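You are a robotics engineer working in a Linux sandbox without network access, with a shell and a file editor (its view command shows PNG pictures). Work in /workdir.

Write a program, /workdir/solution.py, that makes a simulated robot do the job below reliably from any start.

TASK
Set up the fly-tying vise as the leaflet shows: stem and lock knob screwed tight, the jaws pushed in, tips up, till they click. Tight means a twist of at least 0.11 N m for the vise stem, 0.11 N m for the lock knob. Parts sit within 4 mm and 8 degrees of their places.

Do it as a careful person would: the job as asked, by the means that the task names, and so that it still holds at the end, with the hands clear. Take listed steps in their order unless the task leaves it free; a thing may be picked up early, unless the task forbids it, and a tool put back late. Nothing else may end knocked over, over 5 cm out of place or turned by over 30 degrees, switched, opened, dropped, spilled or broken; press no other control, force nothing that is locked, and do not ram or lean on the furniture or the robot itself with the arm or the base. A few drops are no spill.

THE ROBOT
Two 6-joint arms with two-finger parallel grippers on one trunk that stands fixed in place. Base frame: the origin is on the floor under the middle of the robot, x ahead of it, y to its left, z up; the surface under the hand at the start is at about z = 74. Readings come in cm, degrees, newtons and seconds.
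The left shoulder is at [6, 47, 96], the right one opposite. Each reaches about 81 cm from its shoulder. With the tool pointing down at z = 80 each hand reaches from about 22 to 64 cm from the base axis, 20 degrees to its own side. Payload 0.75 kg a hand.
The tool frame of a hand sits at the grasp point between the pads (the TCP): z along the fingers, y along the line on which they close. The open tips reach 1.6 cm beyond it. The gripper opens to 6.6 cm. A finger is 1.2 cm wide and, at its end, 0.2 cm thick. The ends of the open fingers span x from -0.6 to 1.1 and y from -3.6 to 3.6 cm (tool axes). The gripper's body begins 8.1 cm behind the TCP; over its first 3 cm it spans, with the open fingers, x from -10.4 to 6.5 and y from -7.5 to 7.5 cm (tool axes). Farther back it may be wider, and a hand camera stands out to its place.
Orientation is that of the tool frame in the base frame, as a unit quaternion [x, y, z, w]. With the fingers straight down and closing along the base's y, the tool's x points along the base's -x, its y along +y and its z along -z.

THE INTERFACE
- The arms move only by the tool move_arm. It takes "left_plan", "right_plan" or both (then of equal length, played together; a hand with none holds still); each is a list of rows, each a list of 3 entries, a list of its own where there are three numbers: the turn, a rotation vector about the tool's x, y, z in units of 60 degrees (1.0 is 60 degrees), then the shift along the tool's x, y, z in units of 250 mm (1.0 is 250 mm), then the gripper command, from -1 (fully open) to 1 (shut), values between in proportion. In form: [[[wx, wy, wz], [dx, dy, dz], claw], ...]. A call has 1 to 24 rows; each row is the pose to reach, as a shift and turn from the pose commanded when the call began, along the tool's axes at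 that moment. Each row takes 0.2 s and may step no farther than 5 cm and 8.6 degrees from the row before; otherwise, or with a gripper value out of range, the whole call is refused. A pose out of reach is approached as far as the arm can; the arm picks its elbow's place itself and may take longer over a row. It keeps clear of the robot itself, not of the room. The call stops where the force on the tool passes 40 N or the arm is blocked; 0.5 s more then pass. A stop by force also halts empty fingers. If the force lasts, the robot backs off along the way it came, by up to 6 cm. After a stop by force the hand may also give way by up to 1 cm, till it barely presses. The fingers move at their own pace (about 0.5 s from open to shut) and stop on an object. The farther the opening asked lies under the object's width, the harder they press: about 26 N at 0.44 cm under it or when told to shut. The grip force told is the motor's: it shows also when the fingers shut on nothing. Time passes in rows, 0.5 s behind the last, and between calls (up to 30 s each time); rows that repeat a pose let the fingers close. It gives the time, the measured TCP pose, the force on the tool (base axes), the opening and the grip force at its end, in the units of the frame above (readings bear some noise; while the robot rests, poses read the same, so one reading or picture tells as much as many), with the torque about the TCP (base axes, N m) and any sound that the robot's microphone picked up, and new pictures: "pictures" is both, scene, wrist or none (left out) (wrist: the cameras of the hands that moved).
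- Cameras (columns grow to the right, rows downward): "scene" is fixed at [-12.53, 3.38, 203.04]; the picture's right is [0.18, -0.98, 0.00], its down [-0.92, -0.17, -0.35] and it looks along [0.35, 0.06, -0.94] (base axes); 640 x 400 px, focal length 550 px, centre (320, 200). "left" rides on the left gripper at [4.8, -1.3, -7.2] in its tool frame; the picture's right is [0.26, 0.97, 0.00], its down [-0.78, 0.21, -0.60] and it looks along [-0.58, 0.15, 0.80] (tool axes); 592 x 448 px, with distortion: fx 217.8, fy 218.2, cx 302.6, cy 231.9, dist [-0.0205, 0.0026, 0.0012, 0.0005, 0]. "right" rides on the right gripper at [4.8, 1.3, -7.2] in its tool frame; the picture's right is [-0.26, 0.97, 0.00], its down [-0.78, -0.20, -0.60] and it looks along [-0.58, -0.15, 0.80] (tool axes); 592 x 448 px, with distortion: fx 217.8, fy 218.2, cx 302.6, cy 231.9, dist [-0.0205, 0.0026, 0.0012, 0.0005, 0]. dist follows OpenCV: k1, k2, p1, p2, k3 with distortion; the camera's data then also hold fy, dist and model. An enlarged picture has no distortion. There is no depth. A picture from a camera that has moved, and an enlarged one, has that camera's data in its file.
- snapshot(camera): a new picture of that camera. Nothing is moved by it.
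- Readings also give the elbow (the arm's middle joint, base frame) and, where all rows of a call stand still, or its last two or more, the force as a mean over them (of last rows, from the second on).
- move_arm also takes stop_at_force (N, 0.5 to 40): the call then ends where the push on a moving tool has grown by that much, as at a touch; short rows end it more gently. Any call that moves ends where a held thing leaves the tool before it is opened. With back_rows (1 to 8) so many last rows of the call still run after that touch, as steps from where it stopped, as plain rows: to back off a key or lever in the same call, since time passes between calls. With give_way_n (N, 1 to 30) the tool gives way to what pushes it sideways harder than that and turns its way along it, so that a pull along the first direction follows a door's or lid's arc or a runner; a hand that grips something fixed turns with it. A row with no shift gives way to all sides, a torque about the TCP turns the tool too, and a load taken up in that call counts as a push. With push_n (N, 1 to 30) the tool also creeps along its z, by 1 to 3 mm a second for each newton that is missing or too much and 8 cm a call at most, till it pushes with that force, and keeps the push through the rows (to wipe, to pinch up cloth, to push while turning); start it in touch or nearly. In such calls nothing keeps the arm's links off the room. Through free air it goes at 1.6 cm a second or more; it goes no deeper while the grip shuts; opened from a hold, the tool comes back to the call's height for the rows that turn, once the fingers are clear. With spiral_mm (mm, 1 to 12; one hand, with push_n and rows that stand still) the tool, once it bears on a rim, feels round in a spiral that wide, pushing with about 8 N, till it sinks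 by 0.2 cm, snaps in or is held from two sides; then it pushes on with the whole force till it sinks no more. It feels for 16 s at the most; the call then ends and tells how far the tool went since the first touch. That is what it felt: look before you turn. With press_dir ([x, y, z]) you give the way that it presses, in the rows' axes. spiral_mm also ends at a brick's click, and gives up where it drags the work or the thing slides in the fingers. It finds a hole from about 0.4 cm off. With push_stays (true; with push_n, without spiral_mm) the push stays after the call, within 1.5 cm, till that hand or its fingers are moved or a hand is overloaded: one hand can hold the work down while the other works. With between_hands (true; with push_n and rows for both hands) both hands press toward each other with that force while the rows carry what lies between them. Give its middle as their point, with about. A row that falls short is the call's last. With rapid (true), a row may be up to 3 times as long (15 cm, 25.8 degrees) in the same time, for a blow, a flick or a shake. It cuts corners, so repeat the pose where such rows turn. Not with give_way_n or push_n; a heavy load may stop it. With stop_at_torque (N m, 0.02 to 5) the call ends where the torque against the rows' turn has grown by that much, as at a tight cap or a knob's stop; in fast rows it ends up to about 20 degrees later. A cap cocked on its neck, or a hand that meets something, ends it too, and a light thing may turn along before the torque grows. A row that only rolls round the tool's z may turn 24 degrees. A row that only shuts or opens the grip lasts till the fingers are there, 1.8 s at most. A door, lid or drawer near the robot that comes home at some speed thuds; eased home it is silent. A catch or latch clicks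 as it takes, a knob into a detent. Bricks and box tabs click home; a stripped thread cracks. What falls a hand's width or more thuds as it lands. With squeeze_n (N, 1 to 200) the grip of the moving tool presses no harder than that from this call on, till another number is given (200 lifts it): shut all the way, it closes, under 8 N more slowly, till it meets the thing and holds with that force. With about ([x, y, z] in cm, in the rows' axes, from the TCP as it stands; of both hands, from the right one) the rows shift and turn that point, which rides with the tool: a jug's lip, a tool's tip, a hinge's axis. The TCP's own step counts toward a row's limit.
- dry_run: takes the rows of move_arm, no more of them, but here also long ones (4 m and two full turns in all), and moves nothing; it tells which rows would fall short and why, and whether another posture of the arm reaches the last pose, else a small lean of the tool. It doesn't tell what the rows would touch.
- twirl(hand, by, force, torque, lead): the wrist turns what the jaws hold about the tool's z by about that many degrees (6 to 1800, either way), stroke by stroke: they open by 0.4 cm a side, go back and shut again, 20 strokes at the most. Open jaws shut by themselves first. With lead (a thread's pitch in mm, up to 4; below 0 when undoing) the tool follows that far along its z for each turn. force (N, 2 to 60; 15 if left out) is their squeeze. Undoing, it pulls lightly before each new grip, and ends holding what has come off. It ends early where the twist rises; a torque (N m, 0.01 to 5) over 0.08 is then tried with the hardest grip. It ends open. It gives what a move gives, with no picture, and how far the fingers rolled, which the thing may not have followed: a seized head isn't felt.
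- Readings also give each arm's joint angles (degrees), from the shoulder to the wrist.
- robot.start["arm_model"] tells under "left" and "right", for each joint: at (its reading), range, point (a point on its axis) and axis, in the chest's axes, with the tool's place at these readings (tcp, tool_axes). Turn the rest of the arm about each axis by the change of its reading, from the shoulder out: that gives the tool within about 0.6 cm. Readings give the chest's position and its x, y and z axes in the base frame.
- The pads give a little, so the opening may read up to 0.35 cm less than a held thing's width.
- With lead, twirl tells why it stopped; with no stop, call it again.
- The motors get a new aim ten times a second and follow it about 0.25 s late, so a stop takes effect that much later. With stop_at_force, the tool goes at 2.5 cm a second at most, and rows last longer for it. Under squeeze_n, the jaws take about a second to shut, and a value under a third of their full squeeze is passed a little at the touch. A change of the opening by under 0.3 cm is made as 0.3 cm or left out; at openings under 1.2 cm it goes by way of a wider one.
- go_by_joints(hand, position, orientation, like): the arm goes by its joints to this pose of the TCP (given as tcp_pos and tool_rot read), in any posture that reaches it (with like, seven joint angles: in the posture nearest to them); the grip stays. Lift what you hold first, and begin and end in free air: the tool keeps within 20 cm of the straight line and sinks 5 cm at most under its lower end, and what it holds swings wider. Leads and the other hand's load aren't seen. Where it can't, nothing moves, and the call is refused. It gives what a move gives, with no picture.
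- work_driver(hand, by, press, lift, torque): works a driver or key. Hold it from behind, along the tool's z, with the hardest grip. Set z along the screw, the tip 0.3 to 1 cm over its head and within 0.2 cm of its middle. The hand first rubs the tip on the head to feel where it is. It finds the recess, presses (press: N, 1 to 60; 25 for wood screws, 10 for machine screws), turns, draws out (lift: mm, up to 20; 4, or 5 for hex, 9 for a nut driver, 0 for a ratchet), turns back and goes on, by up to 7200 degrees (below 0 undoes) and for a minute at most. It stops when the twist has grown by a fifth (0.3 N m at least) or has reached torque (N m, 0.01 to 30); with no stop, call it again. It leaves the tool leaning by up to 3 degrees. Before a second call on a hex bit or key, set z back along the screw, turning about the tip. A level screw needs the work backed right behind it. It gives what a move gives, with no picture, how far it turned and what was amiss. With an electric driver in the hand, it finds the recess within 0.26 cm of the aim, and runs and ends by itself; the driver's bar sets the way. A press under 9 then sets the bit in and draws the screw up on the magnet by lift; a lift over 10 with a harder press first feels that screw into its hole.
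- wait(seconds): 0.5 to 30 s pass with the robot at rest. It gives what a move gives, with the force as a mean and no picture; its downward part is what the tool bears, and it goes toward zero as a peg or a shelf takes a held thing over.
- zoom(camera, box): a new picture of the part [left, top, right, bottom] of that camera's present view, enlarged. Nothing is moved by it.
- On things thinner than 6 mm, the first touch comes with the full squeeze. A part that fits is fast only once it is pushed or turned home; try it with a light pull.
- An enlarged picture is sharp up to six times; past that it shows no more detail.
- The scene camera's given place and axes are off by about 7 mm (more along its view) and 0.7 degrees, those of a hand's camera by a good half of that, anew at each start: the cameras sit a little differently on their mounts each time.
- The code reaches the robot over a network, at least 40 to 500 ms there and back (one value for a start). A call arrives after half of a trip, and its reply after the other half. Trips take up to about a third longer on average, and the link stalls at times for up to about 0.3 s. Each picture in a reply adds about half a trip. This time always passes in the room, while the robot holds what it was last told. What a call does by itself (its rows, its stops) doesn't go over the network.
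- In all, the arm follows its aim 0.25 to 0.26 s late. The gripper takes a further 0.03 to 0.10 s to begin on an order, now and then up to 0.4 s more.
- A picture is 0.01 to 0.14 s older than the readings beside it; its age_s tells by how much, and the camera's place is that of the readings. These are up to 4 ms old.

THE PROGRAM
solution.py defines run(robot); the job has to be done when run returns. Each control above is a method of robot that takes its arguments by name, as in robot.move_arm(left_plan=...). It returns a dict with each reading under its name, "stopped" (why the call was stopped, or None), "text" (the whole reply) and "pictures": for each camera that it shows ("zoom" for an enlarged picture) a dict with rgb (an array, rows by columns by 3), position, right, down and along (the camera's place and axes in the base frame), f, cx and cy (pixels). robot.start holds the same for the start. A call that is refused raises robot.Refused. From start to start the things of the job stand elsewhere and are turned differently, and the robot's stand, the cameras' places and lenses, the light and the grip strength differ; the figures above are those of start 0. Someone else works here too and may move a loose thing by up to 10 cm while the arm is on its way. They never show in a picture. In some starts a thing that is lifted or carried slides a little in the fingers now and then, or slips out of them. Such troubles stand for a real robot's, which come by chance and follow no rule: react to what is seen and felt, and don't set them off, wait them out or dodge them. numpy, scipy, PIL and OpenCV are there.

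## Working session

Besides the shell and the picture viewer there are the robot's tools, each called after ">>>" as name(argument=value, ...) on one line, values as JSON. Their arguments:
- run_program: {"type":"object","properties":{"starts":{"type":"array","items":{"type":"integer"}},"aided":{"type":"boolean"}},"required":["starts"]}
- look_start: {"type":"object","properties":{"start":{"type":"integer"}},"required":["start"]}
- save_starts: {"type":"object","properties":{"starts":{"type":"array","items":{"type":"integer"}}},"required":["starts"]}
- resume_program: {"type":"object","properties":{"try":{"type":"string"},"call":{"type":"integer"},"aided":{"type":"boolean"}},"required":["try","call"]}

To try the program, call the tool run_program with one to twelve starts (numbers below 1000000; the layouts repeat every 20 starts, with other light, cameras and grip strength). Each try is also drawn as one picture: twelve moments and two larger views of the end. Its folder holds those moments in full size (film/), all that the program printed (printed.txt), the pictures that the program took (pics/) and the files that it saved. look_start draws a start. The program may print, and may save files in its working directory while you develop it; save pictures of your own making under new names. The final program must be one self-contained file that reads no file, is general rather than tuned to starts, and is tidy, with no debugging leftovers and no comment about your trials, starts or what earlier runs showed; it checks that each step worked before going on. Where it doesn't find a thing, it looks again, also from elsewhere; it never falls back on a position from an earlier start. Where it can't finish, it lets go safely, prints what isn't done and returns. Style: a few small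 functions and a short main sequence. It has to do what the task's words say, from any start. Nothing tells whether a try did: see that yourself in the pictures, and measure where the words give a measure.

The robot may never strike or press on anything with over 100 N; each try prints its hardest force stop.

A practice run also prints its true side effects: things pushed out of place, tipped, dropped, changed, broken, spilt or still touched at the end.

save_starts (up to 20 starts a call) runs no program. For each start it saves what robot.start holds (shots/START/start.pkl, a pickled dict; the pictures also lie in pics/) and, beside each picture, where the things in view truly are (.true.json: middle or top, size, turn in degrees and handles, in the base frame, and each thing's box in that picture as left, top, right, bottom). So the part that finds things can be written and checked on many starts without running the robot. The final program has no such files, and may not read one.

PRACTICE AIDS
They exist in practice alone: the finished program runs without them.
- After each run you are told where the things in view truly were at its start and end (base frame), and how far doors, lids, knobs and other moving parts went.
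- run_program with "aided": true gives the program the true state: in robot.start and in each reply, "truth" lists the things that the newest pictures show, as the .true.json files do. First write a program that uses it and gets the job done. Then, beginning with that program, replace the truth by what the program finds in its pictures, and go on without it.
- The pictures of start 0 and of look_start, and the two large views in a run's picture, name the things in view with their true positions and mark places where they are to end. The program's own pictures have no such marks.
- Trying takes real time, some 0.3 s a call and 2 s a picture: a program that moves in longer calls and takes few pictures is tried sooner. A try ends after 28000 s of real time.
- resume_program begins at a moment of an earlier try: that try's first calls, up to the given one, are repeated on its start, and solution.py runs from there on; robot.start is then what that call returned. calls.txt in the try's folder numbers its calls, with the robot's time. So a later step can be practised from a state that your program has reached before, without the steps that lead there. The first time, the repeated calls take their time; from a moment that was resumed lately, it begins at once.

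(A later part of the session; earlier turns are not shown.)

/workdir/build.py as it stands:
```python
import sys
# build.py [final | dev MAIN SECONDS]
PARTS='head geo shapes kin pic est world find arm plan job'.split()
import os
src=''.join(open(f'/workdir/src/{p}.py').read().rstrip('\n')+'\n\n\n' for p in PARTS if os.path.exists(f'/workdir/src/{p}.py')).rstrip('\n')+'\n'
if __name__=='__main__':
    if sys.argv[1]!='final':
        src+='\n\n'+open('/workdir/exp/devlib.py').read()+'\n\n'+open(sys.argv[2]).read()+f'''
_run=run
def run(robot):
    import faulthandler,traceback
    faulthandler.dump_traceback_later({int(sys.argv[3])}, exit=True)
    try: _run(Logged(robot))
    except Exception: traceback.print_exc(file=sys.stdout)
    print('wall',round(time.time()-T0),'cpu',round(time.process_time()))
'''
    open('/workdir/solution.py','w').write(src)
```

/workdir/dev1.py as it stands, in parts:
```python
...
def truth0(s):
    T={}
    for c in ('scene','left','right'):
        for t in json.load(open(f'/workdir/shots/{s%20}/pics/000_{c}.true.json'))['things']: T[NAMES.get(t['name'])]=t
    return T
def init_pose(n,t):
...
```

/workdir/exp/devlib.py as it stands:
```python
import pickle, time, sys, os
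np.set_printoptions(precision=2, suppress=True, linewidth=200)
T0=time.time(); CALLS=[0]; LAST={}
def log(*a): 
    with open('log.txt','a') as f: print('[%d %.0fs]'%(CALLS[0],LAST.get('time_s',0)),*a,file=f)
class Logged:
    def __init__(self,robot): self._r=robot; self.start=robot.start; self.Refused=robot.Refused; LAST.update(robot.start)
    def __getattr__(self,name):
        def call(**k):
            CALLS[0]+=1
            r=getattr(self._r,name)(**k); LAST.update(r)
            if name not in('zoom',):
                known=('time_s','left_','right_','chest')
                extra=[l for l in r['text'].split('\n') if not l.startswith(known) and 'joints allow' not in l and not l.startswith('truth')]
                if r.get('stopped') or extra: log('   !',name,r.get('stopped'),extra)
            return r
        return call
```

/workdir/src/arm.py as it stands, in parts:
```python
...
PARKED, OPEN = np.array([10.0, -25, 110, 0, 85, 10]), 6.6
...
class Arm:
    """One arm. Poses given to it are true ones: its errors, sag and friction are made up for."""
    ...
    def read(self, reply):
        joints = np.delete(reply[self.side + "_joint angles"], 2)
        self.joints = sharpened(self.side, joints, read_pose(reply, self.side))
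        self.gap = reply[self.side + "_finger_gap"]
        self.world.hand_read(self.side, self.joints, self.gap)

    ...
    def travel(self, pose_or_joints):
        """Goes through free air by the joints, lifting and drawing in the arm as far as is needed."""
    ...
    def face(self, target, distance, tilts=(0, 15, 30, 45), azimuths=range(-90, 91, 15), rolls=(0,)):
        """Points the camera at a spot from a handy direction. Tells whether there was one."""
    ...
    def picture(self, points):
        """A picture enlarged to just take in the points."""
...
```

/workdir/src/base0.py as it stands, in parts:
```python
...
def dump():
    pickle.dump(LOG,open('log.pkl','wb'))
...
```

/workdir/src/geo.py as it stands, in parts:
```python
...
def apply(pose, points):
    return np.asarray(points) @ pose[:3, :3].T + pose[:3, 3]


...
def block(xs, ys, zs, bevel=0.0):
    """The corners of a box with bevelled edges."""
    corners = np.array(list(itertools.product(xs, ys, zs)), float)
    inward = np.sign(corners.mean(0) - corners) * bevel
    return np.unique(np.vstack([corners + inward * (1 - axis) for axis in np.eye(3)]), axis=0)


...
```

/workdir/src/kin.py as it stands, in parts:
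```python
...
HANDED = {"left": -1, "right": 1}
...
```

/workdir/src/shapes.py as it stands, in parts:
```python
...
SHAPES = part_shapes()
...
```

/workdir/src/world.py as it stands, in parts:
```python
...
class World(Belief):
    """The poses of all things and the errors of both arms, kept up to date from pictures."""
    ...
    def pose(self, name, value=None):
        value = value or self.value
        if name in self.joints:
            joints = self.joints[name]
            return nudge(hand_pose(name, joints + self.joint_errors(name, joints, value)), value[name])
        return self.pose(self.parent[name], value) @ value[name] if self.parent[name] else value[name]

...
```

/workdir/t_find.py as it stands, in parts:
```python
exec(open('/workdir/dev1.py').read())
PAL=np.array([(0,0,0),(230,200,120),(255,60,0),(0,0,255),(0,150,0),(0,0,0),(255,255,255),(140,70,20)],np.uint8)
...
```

View /workdir/v/a.png

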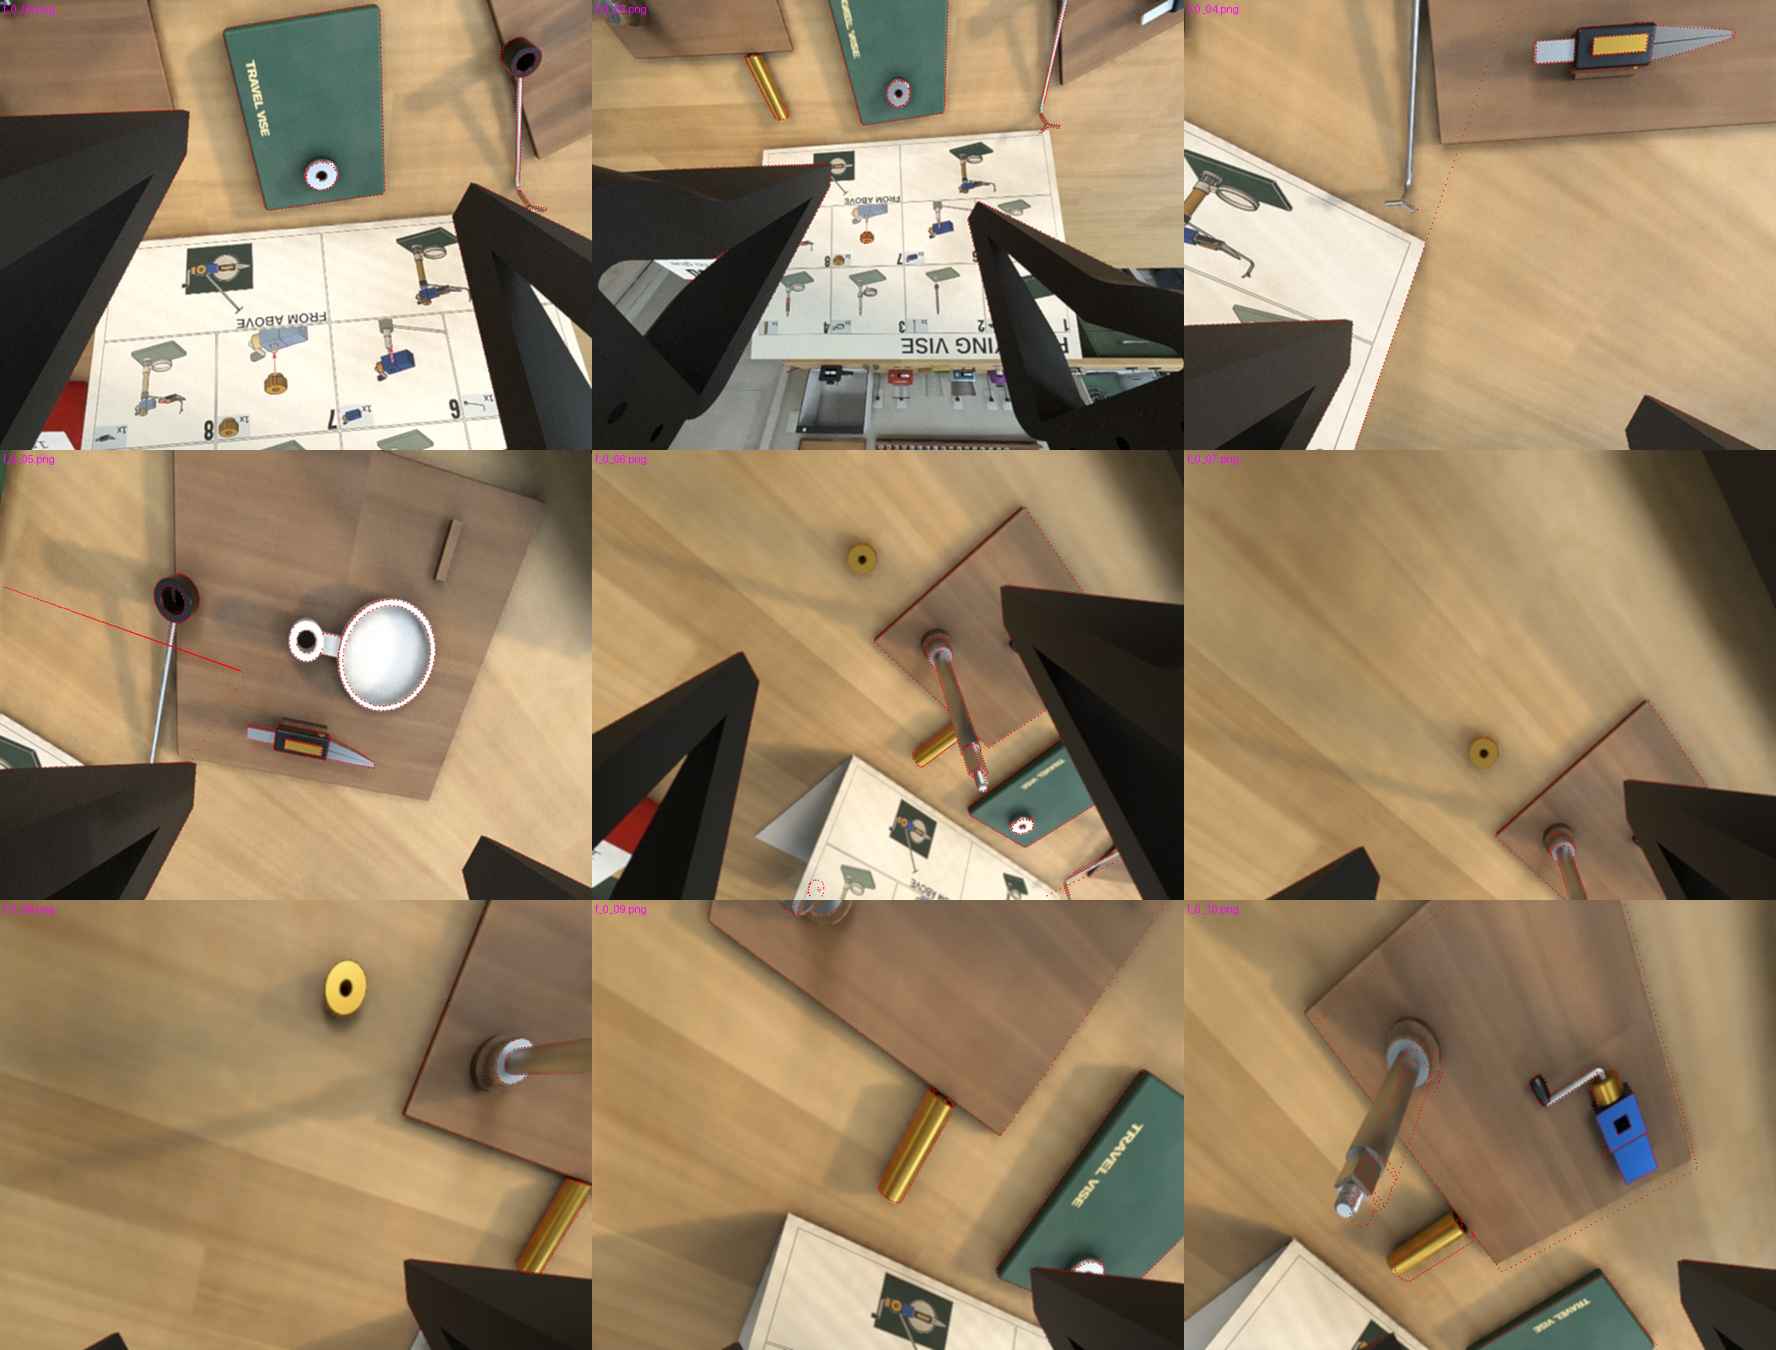

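View /workdir/v/b.png

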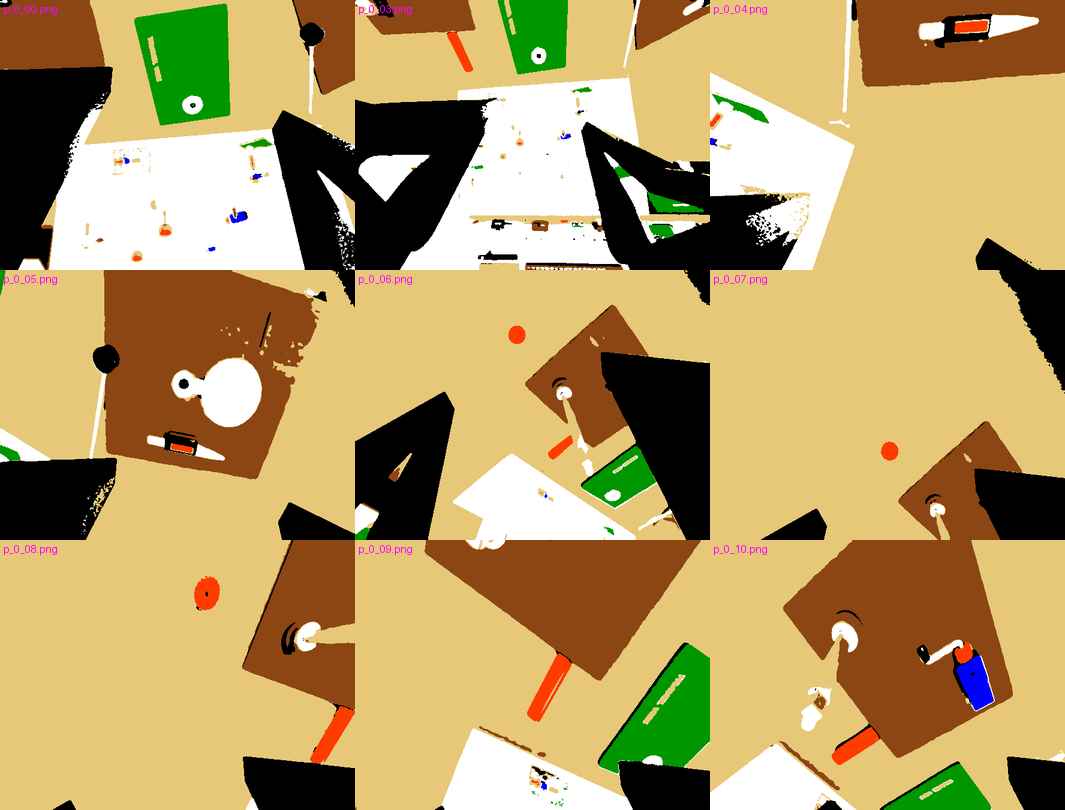

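```bash
cd /workdir; export OMP_NUM_THREADS=1 OPENBLAS_NUM_THREADS=1; cat > /tmp/r.py <<'E'
exec(open('/workdir/dev1.py').read())
import matplotlib; matplotlib.use('Agg'); import matplotlib.pyplot as plt
fig,ax=plt.subplots(4,5,figsize=(20,12))
for s in range(20):
    T=truth0(s); a=ax.flat[s]
    for n,t in T.items():
        if n is None: continue
        P=init_pose(n,t)
        for so in SHAPES[n]:
            p=apply(P,so.points)[:,:2]
            try: h=ConvexHull(p); v=p[h.vertices]; a.fill(-v[:,1],v[:,0],alpha=.6,color={'steel':'gray','brass':'orange','white':'pink',None:'k'}.get(so.paint,so.paint))
            except Exception: pass
    a.set_xlim(-62,35); a.set_ylim(15,85); a.set_aspect(1); a.set_title(str(s)); a.grid()
plt.tight_layout(); plt.savefig('v/a.png',dpi=80)
E
PYTHONPATH=. python3 /tmp/r.py
```

```text
Traceback (most recent call last):
  File "/tmp/r.py", line 1, in <module>
    exec(open('/workdir/dev1.py').read())
    ~~~~^^^^^^^^^^^^^^^^^^^^^^^^^^^^^^^^^
  File "<string>", line 2, in <module>
  File "<string>", line 7, in <module>
ModuleNotFoundError: No module named 'cv2'
```

View /workdir/v/a.png

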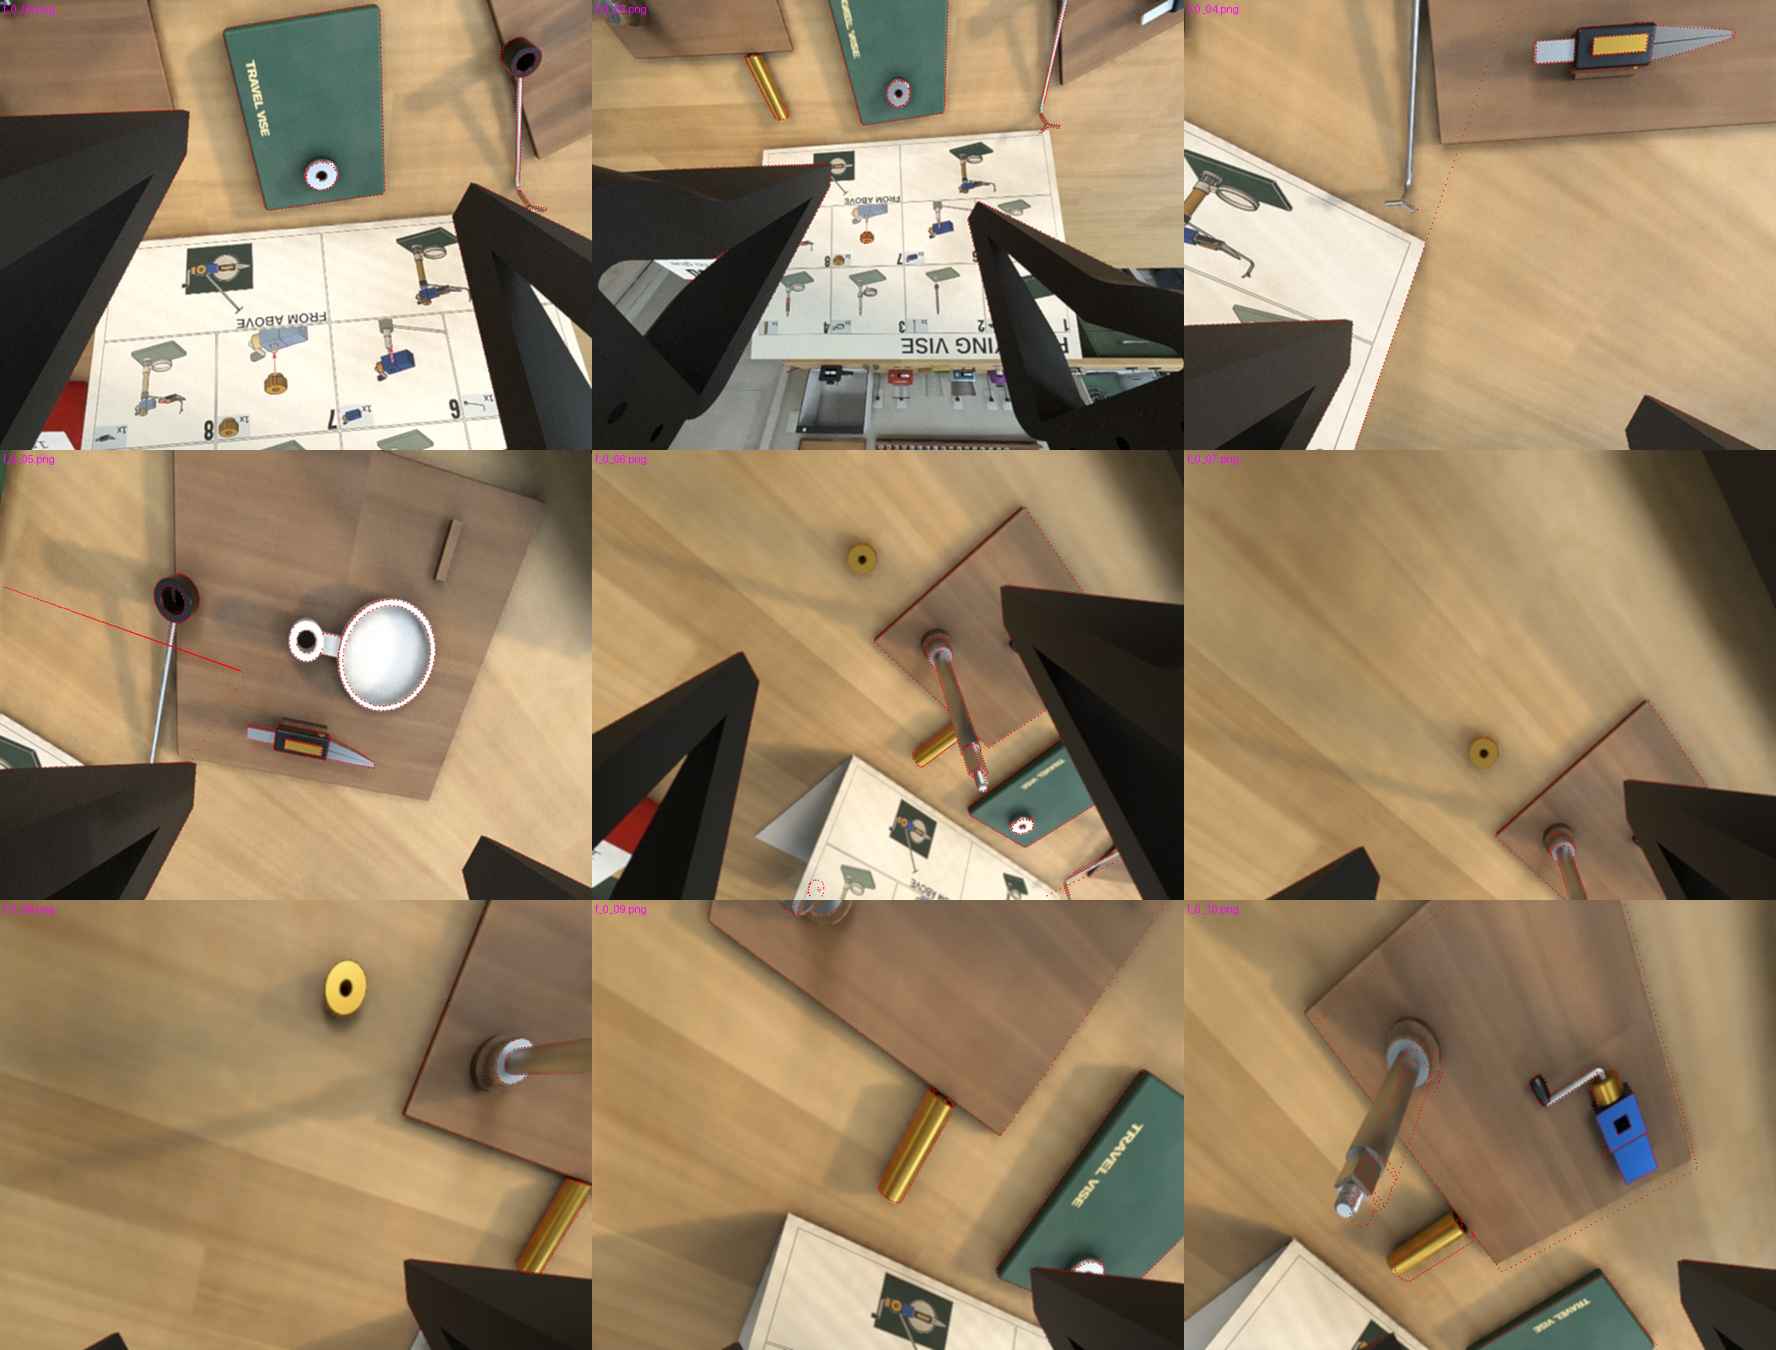

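```bash
cd /workdir; export OMP_NUM_THREADS=1 OPENBLAS_NUM_THREADS=1; cp /tmp/r.py t_lay.py; python3 t_lay.py && cp v/a.png v/layouts.png
```

```text
Traceback (most recent call last):
  File "/workdir/t_lay.py", line 2, in <module>
    import matplotlib; matplotlib.use('Agg'); import matplotlib.pyplot as plt
    ^^^^^^^^^^^^^^^^^
ModuleNotFoundError: No module named 'matplotlib'
```

```bash
cd /workdir; cat > t_lay.py <<'E'
exec(open('/workdir/dev1.py').read())
S=np.full((4*280,5*390,3),255,np.uint8); COL={'steel':(120,120,120),'brass':(255,150,0),'white':(255,170,200),'green':(0,140,0),'brown':(190,150,110),'blue':(0,0,255),'black':(0,0,0)}
for s in range(20):
    T=truth0(s); ox,oy=s%5*390,s//5*280
    f=lambda p:np.c_[ox+(62-p[:,1])*4,oy+(85-p[:,0])*4].astype(np.int32)
    for x in range(20,81,10): cv2.line(S,*map(tuple,f(np.array([[x,60],[x,-33]]))),(225,225,225))
    for y in range(-30,61,10): cv2.line(S,*map(tuple,f(np.array([[20,y],[80,y]]))),(225,225,225) if y else (150,150,150))
    for n in RESTS:
        if n not in T: continue
        for so in SHAPES[n]: cv2.fillConvexPoly(S,cv2.convexHull(f(apply(init_pose(n,T[n]),so.points))),COL[so.paint])
    cv2.putText(S,str(s),(ox+5,oy+30),0,.8,(0,0,0),2)
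Image.fromarray(S).save('v/layouts.png')
E
python3 t_lay.py
```

```text
(no output)
```

View /workdir/v/layouts.png

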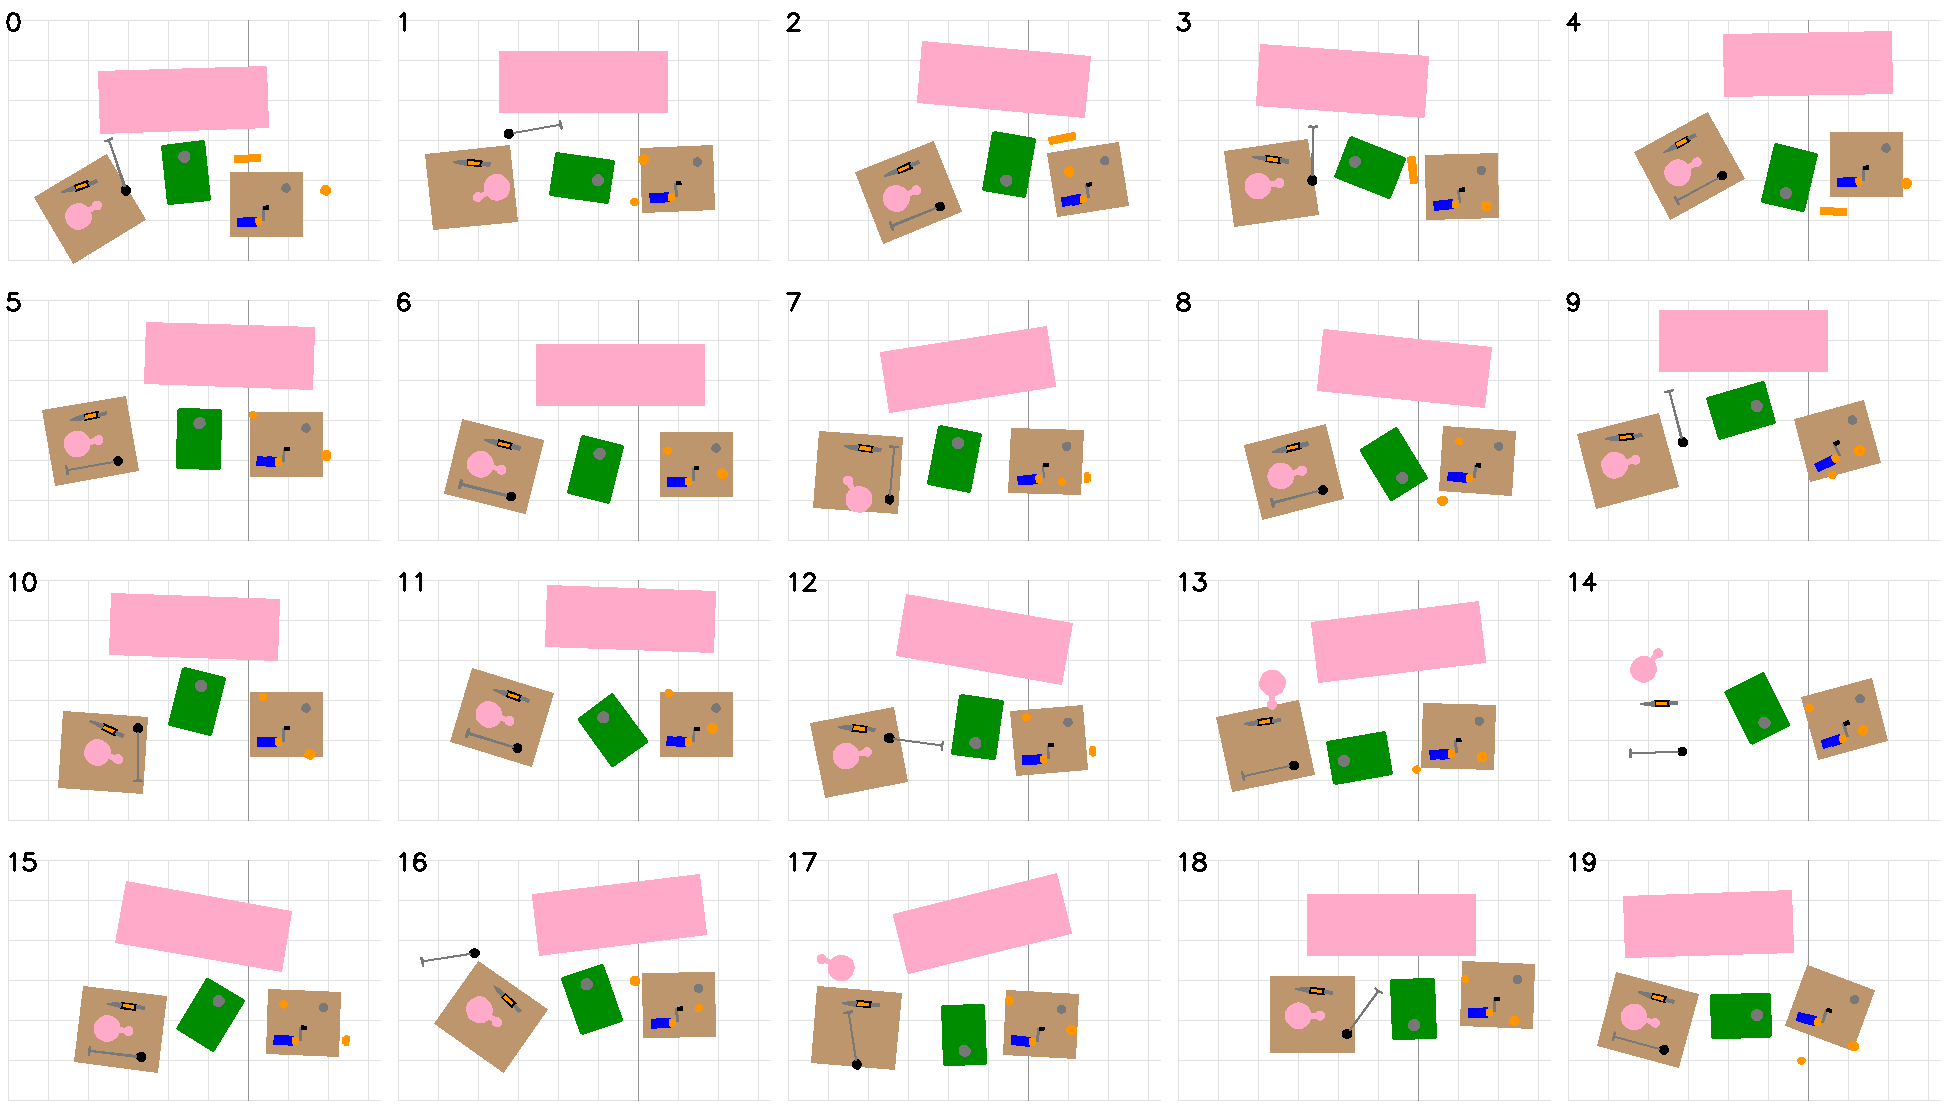

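```bash
cd /workdir; cat > exp/survey.py <<'E'
def run(robot):
    world=World(); arms={s:Arm(robot,world,s) for s in HANDED}; data=[]
    def shot(a,pts):
        p=a.picture(pts); data.append((a.side,a.joints.copy(),a.gap,dict(rgb=p.rgb,f=p.f,cx=p.centre[0]+.5,cy=p.centre[1]+.5)))
    arms['right'].travel(PARKED)
    for side,spots in (('left',[(38,15),(53,15),(55,38),(39,42)]),('right',[(38,-18),(52,-15),(51,4),(37,0)])):
        a=arms[side]
        for k,(x,y) in enumerate(spots):
            ok=a.face(np.array([x,y,74.]),36)
            log(side,x,y,ok,a.joints,a.pose[:3,3],a.lag)
            shot(a,apply(a.pose,block((-1.5,6),(-5,5),(0,1.6))))
        a.travel(PARKED)
    pickle.dump(({s:a.mount for s,a in arms.items()},data),open('survey.pkl','wb'))
E
python3 build.py dev exp/survey.py 200 && timeout 100 python3 fake.py 0 | tail -12
```

```text
[9 10s] left 39 42 True [ 10.14  -6.3  102.45  -0.02  83.46  55.6 ] [ 38.13  41.26 103.27] [-0.3  -0.12  0.33  0.22 -0.15 -0.22]
[11 12s]    ! move_arm None ['']
[12 14s]    ! move_arm None ['']
[12 14s] right 38 -18 True [42.28 12.64 79.03  0.67 88.13 -3.32] [ 37.27 -18.25 103.09] [ 0.14  0.29  0.3  -0.22  0.01  0.22]
[14 16s]    ! move_arm None ['']
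[14 16s] right 52 -15 True [ 31.25  13.82  81.9    3.92  70.08 -14.55] [ 46.16 -21.13 101.36] [ 0.04  0.31  0.37 -0.04 -0.    0.11]
[16 17s]    ! move_arm None ['']
[16 17s] right 51 4 True [ 42.14  16.84  87.3   12.59  48.03 -24.36] [43.09 -9.07 98.31] [ 0.1   0.43  0.34 -0.22 -0.02  0.22]
[18 18s]    ! move_arm None ['']
[18 18s] right 37 0 True [55.57 12.29 80.95  1.46 70.01 -4.87] [ 32.72  -7.17 103.19] [ 0.23  0.43  0.32 -0.22 -0.    0.22]
[20 21s]    ! move_arm None ['']
```

>>> run_program(starts=[20,21,22,23,24,25,27,29,33,34,36,37])

```text
start 20: the program ran to its end; ended at 28 s after 19 calls; force stops 0; side effects: none; picture: runs/008_start20/film.png
truly, at the start (base frame, cm): vise pedestal middle [41.8, 15.5, 75.4], turned 6.0 degrees; clippings dish middle [31.7, 41.0, 75.8], turned -59.0 degrees; spacer sleeve middle [45.4, 0.1, 74.9], turned 92.0 degrees; bobbin cradle middle [43.2, 32.5, 76.5], turned -161.0 degrees; rotary head middle [30.9, -1.3, 75.9], turned 76.0 degrees; vise stem middle [38.0, -9.5, 83.8], turned -90.0 degrees; lock knob middle [37.4, -19.4, 74.7], turned 163.0 degrees; vise jaws middle [38.3, 42.2, 77.2], turned 98.0 degrees; vise stem board middle [34.0, -4.5, 75.0], turned -90.0 degrees; leaflet middle [62.1, 16.3, 87.3], turned -88.0 degrees; vise jaws board middle [32.8, 39.6, 74.9], turned -59.0 degrees
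truly, at the end (base frame, cm): vise pedestal middle [41.8, 15.5, 75.4], turned 6.0 degrees; clippings dish middle [31.7, 41.0, 75.8], turned -59.0 degrees; spacer sleeve middle [45.4, 0.1, 74.9], turned 92.0 degrees; bobbin cradle middle [43.2, 32.5, 76.5], turned -161.0 degrees; rotary head middle [30.9, -1.3, 75.9], turned 76.0 degrees; vise stem middle [38.0, -9.5, 83.8], turned -90.0 degrees; lock knob middle [37.4, -19.4, 74.7], turned 163.0 degrees; vise jaws middle [38.3, 42.2, 77.2], turned 98.0 degrees; vise jaws board middle [32.8, 39.6, 74.9], turned -59.0 degrees
wall 18 cpu 2

start 21: the program ran to its end; ended at 29 s after 19 calls; force stops 0; side effects: none; picture: runs/008_start21/film.png
truly, at the start (base frame, cm): vise pedestal middle [40.5, 14.0, 75.4], turned -98.0 degrees; clippings dish middle [37.4, 36.7, 75.8], turned 117.0 degrees; spacer sleeve middle [34.5, 0.9, 77.2], turned -72.0 degrees; bobbin cradle middle [52.6, 26.3, 76.1], turned 100.0 degrees; rotary head middle [37.0, -6.9, 75.9], turned 77.0 degrees; vise stem middle [44.5, -14.8, 83.8], turned -88.0 degrees; lock knob middle [45.1, -1.4, 75.5], turned -99.0 degrees; vise jaws middle [44.2, 41.6, 77.2], turned 77.0 degrees; vise stem board middle [40.3, -9.9, 75.0], turned -88.0 degrees; vise jaws board middle [38.1, 41.6, 74.9], turned -84.0 degrees; leaflet middle [66.6, 13.6, 87.3], turned -90.0 degrees
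truly, at the end (base frame, cm): vise pedestal middle [40.5, 14.0, 75.4], turned -98.0 degrees; clippings dish middle [37.4, 36.7, 75.8], turned 117.0 degrees; spacer sleeve middle [34.5, 0.9, 77.2], turned -72.0 degrees; bobbin cradle middle [52.6, 26.3, 76.1], turned 100.0 degrees; rotary head middle [37.0, -6.9, 75.9], turned 77.0 degrees; vise stem middle [44.5, -14.8, 83.8], turned -88.0 degrees; lock knob middle [45.1, -1.4, 75.5], turned -99.0 degrees; vise jaws middle [44.2, 41.6, 77.2], turned 77.0 degrees; vise jaws board middle [38.1, 41.6, 74.9], turned -84.0 degrees
wall 18 cpu 2

start 22: the program ran to its end; ended at 25 s after 19 calls; force stops 0; side effects: none; picture: runs/008_start22/film.png
truly, at the start (base frame, cm): vise pedestal middle [43.8, 4.7, 75.4], turned 170.0 degrees; clippings dish middle [36.1, 31.4, 75.8], turned -68.0 degrees; spacer sleeve middle [50.4, -8.6, 75.3], turned -78.0 degrees; bobbin cradle middle [31.1, 27.6, 77.2], turned -68.0 degrees; rotary head middle [36.4, -12.3, 75.9], turned 82.0 degrees; vise stem middle [44.8, -19.2, 83.8], turned -81.0 degrees; lock knob middle [42.1, -10.3, 75.5], turned -179.0 degrees; vise jaws middle [42.7, 31.6, 77.2], turned 103.0 degrees; vise stem board middle [40.0, -14.9, 75.0], turned -81.0 degrees; vise jaws board middle [36.9, 29.9, 74.9], turned -68.0 degrees; leaflet middle [67.1, 5.9, 87.3], turned -95.0 degrees
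truly, at the end (base frame, cm): vise pedestal middle [43.8, 4.7, 75.4], turned 170.0 degrees; clippings dish middle [36.1, 31.4, 75.8], turned -68.0 degrees; spacer sleeve middle [50.4, -8.6, 75.3], turned -78.0 degrees; bobbin cradle middle [31.1, 27.6, 77.2], turned -68.0 degrees; rotary head middle [36.4, -12.3, 75.9], turned 82.0 degrees; vise stem middle [44.8, -19.2, 83.8], turned -81.0 degrees; lock knob middle [42.1, -10.3, 75.5], turned -179.0 degrees; vise jaws middle [42.7, 31.6, 77.2], turned 103.0 degrees; vise jaws board middle [36.9, 29.9, 74.9], turned -68.0 degrees
wall 18 cpu 2

start 23: the program ran to its end; ended at 22 s after 19 calls; force stops 0; side effects: none; picture: runs/008_start23/film.png
truly, at the start (base frame, cm): vise pedestal middle [43.1, 12.0, 75.4], turned 69.0 degrees; clippings dish middle [38.7, 38.4, 75.8], turned -82.0 degrees; spacer sleeve middle [42.5, 1.3, 75.7], turned 6.0 degrees; bobbin cradle middle [46.1, 26.3, 76.5], turned 179.0 degrees; rotary head middle [35.2, -7.8, 75.9], turned 79.0 degrees; vise stem middle [42.4, -15.8, 83.8], turned -89.0 degrees; lock knob middle [33.5, -17.0, 75.5], turned -89.0 degrees; vise jaws middle [45.2, 36.9, 77.2], turned 74.0 degrees; vise stem board middle [38.4, -10.9, 75.0], turned -89.0 degrees; vise jaws board middle [39.2, 36.7, 74.9], turned -82.0 degrees
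truly, at the end (base frame, cm): vise pedestal middle [43.1, 12.0, 75.4], turned 69.0 degrees; clippings dish middle [38.7, 38.4, 75.8], turned -82.0 degrees; spacer sleeve middle [42.5, 1.3, 75.7], turned 6.0 degrees; bobbin cradle middle [46.1, 26.3, 76.5], turned 179.0 degrees; rotary head middle [35.2, -7.8, 75.9], turned 79.0 degrees; vise stem middle [42.4, -15.8, 83.8], turned -89.0 degrees; lock knob middle [33.5, -17.0, 75.5], turned -89.0 degrees; vise jaws middle [45.2, 36.9, 77.2], turned 74.0 degrees; vise jaws board middle [39.2, 36.7, 74.9], turned -82.0 degrees
wall 18 cpu 2

start 24: the program ran to its end; ended at 27 s after 19 calls; force stops 0; side effects: none; picture: runs/008_start24/film.png
truly, at the start (base frame, cm): vise pedestal middle [40.6, 4.7, 75.4], turned 167.0 degrees; clippings dish middle [42.6, 31.1, 75.8], turned -61.0 degrees; spacer sleeve middle [32.1, -6.3, 74.9], turned -92.0 degrees; bobbin cradle middle [38.2, 26.7, 77.2], turned -61.0 degrees; rotary head middle [40.9, -11.3, 75.9], turned 76.0 degrees; vise stem middle [48.0, -19.5, 83.8], turned -90.0 degrees; lock knob middle [39.0, -24.6, 75.0], turned 75.0 degrees; vise jaws middle [49.1, 32.0, 77.2], turned 110.0 degrees; vise stem board middle [44.0, -14.5, 75.0], turned -90.0 degrees; vise jaws board middle [43.6, 29.6, 74.9], turned -61.0 degrees
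truly, at the end (base frame, cm): vise pedestal middle [40.6, 4.7, 75.4], turned 167.0 degrees; clippings dish middle [42.6, 31.1, 75.8], turned -61.0 degrees; spacer sleeve middle [32.1, -6.3, 74.9], turned -92.0 degrees; bobbin cradle middle [38.2, 26.7, 77.2], turned -61.0 degrees; rotary head middle [40.9, -11.3, 75.9], turned 76.0 degrees; vise stem middle [48.0, -19.5, 83.8], turned -90.0 degrees; lock knob middle [39.0, -24.6, 75.0], turned 75.0 degrees; vise jaws middle [49.1, 32.0, 77.2], turned 110.0 degrees; vise jaws board middle [43.6, 29.6, 74.9], turned -61.0 degrees
wall 19 cpu 2

start 25: the program ran to its end; ended at 24 s after 19 calls; force stops 0; side effects: none; picture: runs/008_start25/film.png
truly, at the start (base frame, cm): vise pedestal middle [45.2, 12.3, 75.4], turned 0.0 degrees; clippings dish middle [44.3, 41.1, 75.8], turned -80.0 degrees; spacer sleeve middle [51.3, -1.2, 78.0], turned -99.0 degrees; bobbin cradle middle [38.7, 38.4, 77.2], turned -80.0 degrees; rotary head middle [40.9, -6.3, 75.9], turned 71.0 degrees; vise stem middle [48.0, -14.5, 83.8], turned -90.0 degrees; lock knob middle [41.1, -19.5, 74.9], turned 84.0 degrees; vise jaws middle [50.8, 39.9, 77.2], turned 91.0 degrees; vise stem board middle [44.0, -9.5, 75.0], turned -90.0 degrees; vise jaws board middle [44.8, 39.4, 74.9], turned -80.0 degrees; leaflet middle [68.1, 4.5, 87.3], turned -92.0 degrees
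truly, at the end (base frame, cm): vise pedestal middle [45.2, 12.3, 75.4], turned 0.0 degrees; clippings dish middle [44.3, 41.1, 75.8], turned -80.0 degrees; spacer sleeve middle [51.3, -1.2, 78.0], turned -99.0 degrees; bobbin cradle middle [38.7, 38.4, 77.2], turned -80.0 degrees; rotary head middle [40.9, -6.3, 75.9], turned 71.0 degrees; vise stem middle [48.0, -14.5, 83.8], turned -90.0 degrees; lock knob middle [41.1, -19.5, 74.9], turned 84.0 degrees; vise jaws middle [50.8, 39.9, 77.2], turned 91.0 degrees; vise jaws board middle [44.8, 39.4, 74.9], turned -80.0 degrees
wall 16 cpu 2

start 27: the program ran to its end; ended at 22 s after 19 calls; force stops 0; side effects: none; picture: runs/008_start27/film.png
truly, at the start (base frame, cm): vise pedestal middle [40.3, 18.3, 75.4], turned -11.0 degrees; clippings dish middle [31.6, 43.1, 75.8], turned 31.0 degrees; spacer sleeve middle [34.5, -8.5, 78.0], turned -75.0 degrees; bobbin cradle middle [36.2, 34.1, 76.9], turned 175.0 degrees; rotary head middle [36.5, -1.3, 75.9], turned 78.0 degrees; vise stem middle [43.4, -9.7, 83.8], turned -92.0 degrees; lock knob middle [35.6, -14.9, 75.2], turned 175.0 degrees; vise jaws middle [42.9, 41.3, 77.2], turned 75.0 degrees; vise stem board middle [39.6, -4.5, 75.0], turned -92.0 degrees; leaflet middle [64.6, 15.3, 87.3], turned -81.0 degrees; vise jaws board middle [36.9, 42.4, 74.9], turned -94.0 degrees
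truly, at the end (base frame, cm): vise pedestal middle [40.3, 18.3, 75.4], turned -11.0 degrees; clippings dish middle [31.6, 43.1, 75.8], turned 31.0 degrees; spacer sleeve middle [34.5, -8.5, 78.0], turned -75.0 degrees; bobbin cradle middle [36.2, 34.1, 76.9], turned 175.0 degrees; rotary head middle [36.5, -1.3, 75.9], turned 78.0 degrees; vise stem middle [43.4, -9.7, 83.8], turned -92.0 degrees; lock knob middle [35.6, -14.9, 75.2], turned 175.0 degrees; vise jaws middle [42.9, 41.3, 77.2], turned 75.0 degrees; vise jaws board middle [36.9, 42.4, 74.9], turned -94.0 degrees
wall 16 cpu 2

start 29: the program ran to its end; ended at 21 s after 19 calls; force stops 0; side effects: none; picture: runs/008_start29/film.png
truly, at the start (base frame, cm): vise pedestal middle [52.4, 16.7, 75.4], turned -74.0 degrees; clippings dish middle [39.1, 46.8, 75.8], turned -75.0 degrees; spacer sleeve middle [36.3, -6.1, 78.0], turned 104.0 degrees; bobbin cradle middle [50.3, 32.9, 76.1], turned -165.0 degrees; rotary head middle [41.0, -5.1, 75.9], turned 101.0 degrees; vise stem middle [50.0, -11.1, 83.8], turned -75.0 degrees; lock knob middle [42.4, -12.9, 75.5], turned 91.0 degrees; vise jaws middle [45.7, 46.1, 77.2], turned 87.0 degrees; vise stem board middle [44.8, -7.3, 75.0], turned -75.0 degrees
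truly, at the end (base frame, cm): vise pedestal middle [52.4, 16.7, 75.4], turned -74.0 degrees; clippings dish middle [39.1, 46.8, 75.8], turned -75.0 degrees; spacer sleeve middle [36.3, -6.1, 78.0], turned 104.0 degrees; bobbin cradle middle [50.3, 32.9, 76.1], turned -165.0 degrees; rotary head middle [41.0, -5.1, 75.9], turned 101.0 degrees; vise stem middle [50.0, -11.1, 83.8], turned -75.0 degrees; lock knob middle [42.4, -12.9, 75.5], turned 91.0 degrees; vise jaws middle [45.7, 46.1, 77.2], turned 87.0 degrees; vise jaws board middle [39.8, 45.1, 74.9], turned -75.0 degrees
wall 18 cpu 2

start 33: the program ran to its end; ended at 29 s after 19 calls; force stops 0; side effects: none; picture: runs/008_start33/film.png
truly, at the start (base frame, cm): vise pedestal middle [35.5, 14.6, 75.4], turned 100.0 degrees; clippings dish middle [52.6, 36.4, 75.4], turned 179.0 degrees; spacer sleeve middle [32.6, 0.4, 77.2], turned 41.0 degrees; bobbin cradle middle [32.4, 36.9, 77.2], turned -78.0 degrees; rotary head middle [37.8, -6.9, 75.9], turned 77.0 degrees; vise stem middle [44.7, -15.3, 83.8], turned -92.0 degrees; lock knob middle [35.7, -16.0, 75.5], turned -92.0 degrees; vise jaws middle [44.5, 38.9, 77.2], turned 88.0 degrees; vise jaws board middle [38.5, 38.2, 74.9], turned -78.0 degrees; vise stem board middle [40.9, -10.2, 75.0], turned -92.0 degrees; leaflet middle [66.4, 5.1, 87.3], turned -83.0 degrees
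truly, at the end (base frame, cm): vise pedestal middle [35.5, 14.6, 75.4], turned 100.0 degrees; clippings dish middle [52.6, 36.4, 75.4], turned 179.0 degrees; spacer sleeve middle [32.6, 0.4, 77.2], turned 41.0 degrees; bobbin cradle middle [32.4, 36.9, 77.2], turned -78.0 degrees; rotary head middle [37.8, -6.9, 75.9], turned 77.0 degrees; vise stem middle [44.7, -15.3, 83.8], turned -92.0 degrees; lock knob middle [35.7, -16.0, 75.5], turned -92.0 degrees; vise jaws middle [44.5, 38.9, 77.2], turned 88.0 degrees; vise jaws board middle [38.5, 38.2, 74.9], turned -78.0 degrees
wall 19 cpu 2

start 34: the program ran to its end; ended at 22 s after 19 calls; force stops 0; side effects: none; picture: runs/008_start34/film.png
truly, at the start (base frame, cm): vise pedestal middle [47.9, 12.7, 75.4], turned -153.0 degrees; clippings dish middle [58.9, 40.0, 75.0], turned -42.0 degrees; spacer sleeve middle [48.0, -0.4, 78.0], turned -150.0 degrees; bobbin cradle middle [36.9, 37.4, 77.2], turned -88.0 degrees; rotary head middle [41.3, -7.0, 75.9], turned 90.0 degrees; vise stem middle [50.3, -13.0, 83.8], turned -75.0 degrees; lock knob middle [42.4, -13.8, 75.5], turned -58.0 degrees; vise jaws middle [49.1, 37.2, 77.2], turned 83.0 degrees; vise stem board middle [45.2, -9.2, 75.0], turned -75.0 degrees; vise jaws board middle [43.1, 37.6, 74.9], turned -88.0 degrees
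truly, at the end (base frame, cm): vise pedestal middle [47.9, 12.7, 75.4], turned -153.0 degrees; clippings dish middle [58.9, 40.0, 75.0], turned -42.0 degrees; spacer sleeve middle [48.0, -0.4, 78.0], turned -150.0 degrees; bobbin cradle middle [36.9, 37.4, 77.2], turned -88.0 degrees; rotary head middle [41.3, -7.0, 75.9], turned 90.0 degrees; vise stem middle [50.3, -13.0, 83.8], turned -75.0 degrees; lock knob middle [42.4, -13.8, 75.5], turned -58.0 degrees; vise jaws middle [49.1, 37.2, 77.2], turned 83.0 degrees; vise jaws board middle [43.1, 37.6, 74.9], turned -88.0 degrees
wall 17 cpu 2

start 36: the program ran to its end; ended at 25 s after 19 calls; force stops 0; side effects: none; picture: runs/008_start36/film.png
truly, at the start (base frame, cm): vise pedestal middle [45.1, 11.5, 75.4], turned 19.0 degrees; clippings dish middle [41.6, 38.3, 75.8], turned -125.0 degrees; spacer sleeve middle [42.9, -15.2, 78.0], turned -6.0 degrees; bobbin cradle middle [55.7, 46.9, 76.1], turned -81.0 degrees; rotary head middle [40.6, -7.2, 75.9], turned 77.0 degrees; vise stem middle [47.9, -15.2, 83.8], turned -89.0 degrees; lock knob middle [49.8, 0.8, 74.7], turned -19.0 degrees; vise jaws middle [45.4, 32.8, 77.2], turned 37.0 degrees; vise stem board middle [43.8, -10.3, 75.0], turned -89.0 degrees; vise jaws board middle [40.8, 36.7, 74.9], turned -125.0 degrees; leaflet middle [68.3, 4.9, 87.3], turned -83.0 degrees
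truly, at the end (base frame, cm): vise pedestal middle [45.1, 11.5, 75.4], turned 19.0 degrees; clippings dish middle [41.6, 38.3, 75.8], turned -125.0 degrees; spacer sleeve middle [42.9, -15.2, 78.0], turned -6.0 degrees; bobbin cradle middle [55.7, 46.9, 76.1], turned -81.0 degrees; rotary head middle [40.6, -7.2, 75.9], turned 77.0 degrees; vise stem middle [47.9, -15.2, 83.8], turned -89.0 degrees; lock knob middle [49.8, 0.8, 74.7], turned -19.0 degrees; vise jaws middle [45.4, 32.8, 77.2], turned 37.0 degrees; vise jaws board middle [40.8, 36.7, 74.9], turned -125.0 degrees
wall 19 cpu 2

start 37: the program ran to its end; ended at 24 s after 19 calls; force stops 0; side effects: none; picture: runs/008_start37/film.png
truly, at the start (base frame, cm): vise pedestal middle [36.3, 16.0, 75.4], turned -178.0 degrees; clippings dish middle [53.7, 48.2, 75.0], turned 66.0 degrees; spacer sleeve middle [44.9, 4.7, 78.0], turned -106.0 degrees; bobbin cradle middle [34.9, 43.8, 76.9], turned -171.0 degrees; rotary head middle [36.0, 0.1, 75.9], turned 69.0 degrees; vise stem middle [42.7, -8.4, 83.8], turned -93.0 degrees; lock knob middle [37.5, -10.9, 75.5], turned -93.0 degrees; vise jaws middle [44.0, 41.8, 77.2], turned 77.0 degrees; vise stem board middle [38.9, -3.2, 75.0], turned -93.0 degrees; leaflet middle [66.0, 11.9, 87.3], turned -76.0 degrees; vise jaws board middle [38.0, 42.9, 74.9], turned -95.0 degrees
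truly, at the end (base frame, cm): vise pedestal middle [36.3, 16.0, 75.4], turned -178.0 degrees; clippings dish middle [53.7, 48.2, 75.0], turned 66.0 degrees; spacer sleeve middle [44.9, 4.7, 78.0], turned -106.0 degrees; bobbin cradle middle [34.9, 43.8, 76.9], turned -171.0 degrees; rotary head middle [36.0, 0.1, 75.9], turned 69.0 degrees; vise stem middle [42.7, -8.4, 83.8], turned -93.0 degrees; lock knob middle [37.5, -10.9, 75.5], turned -93.0 degrees; vise jaws middle [44.0, 41.8, 77.2], turned 77.0 degrees; vise jaws board middle [38.0, 42.9, 74.9], turned -95.0 degrees
wall 18 cpu 2
```

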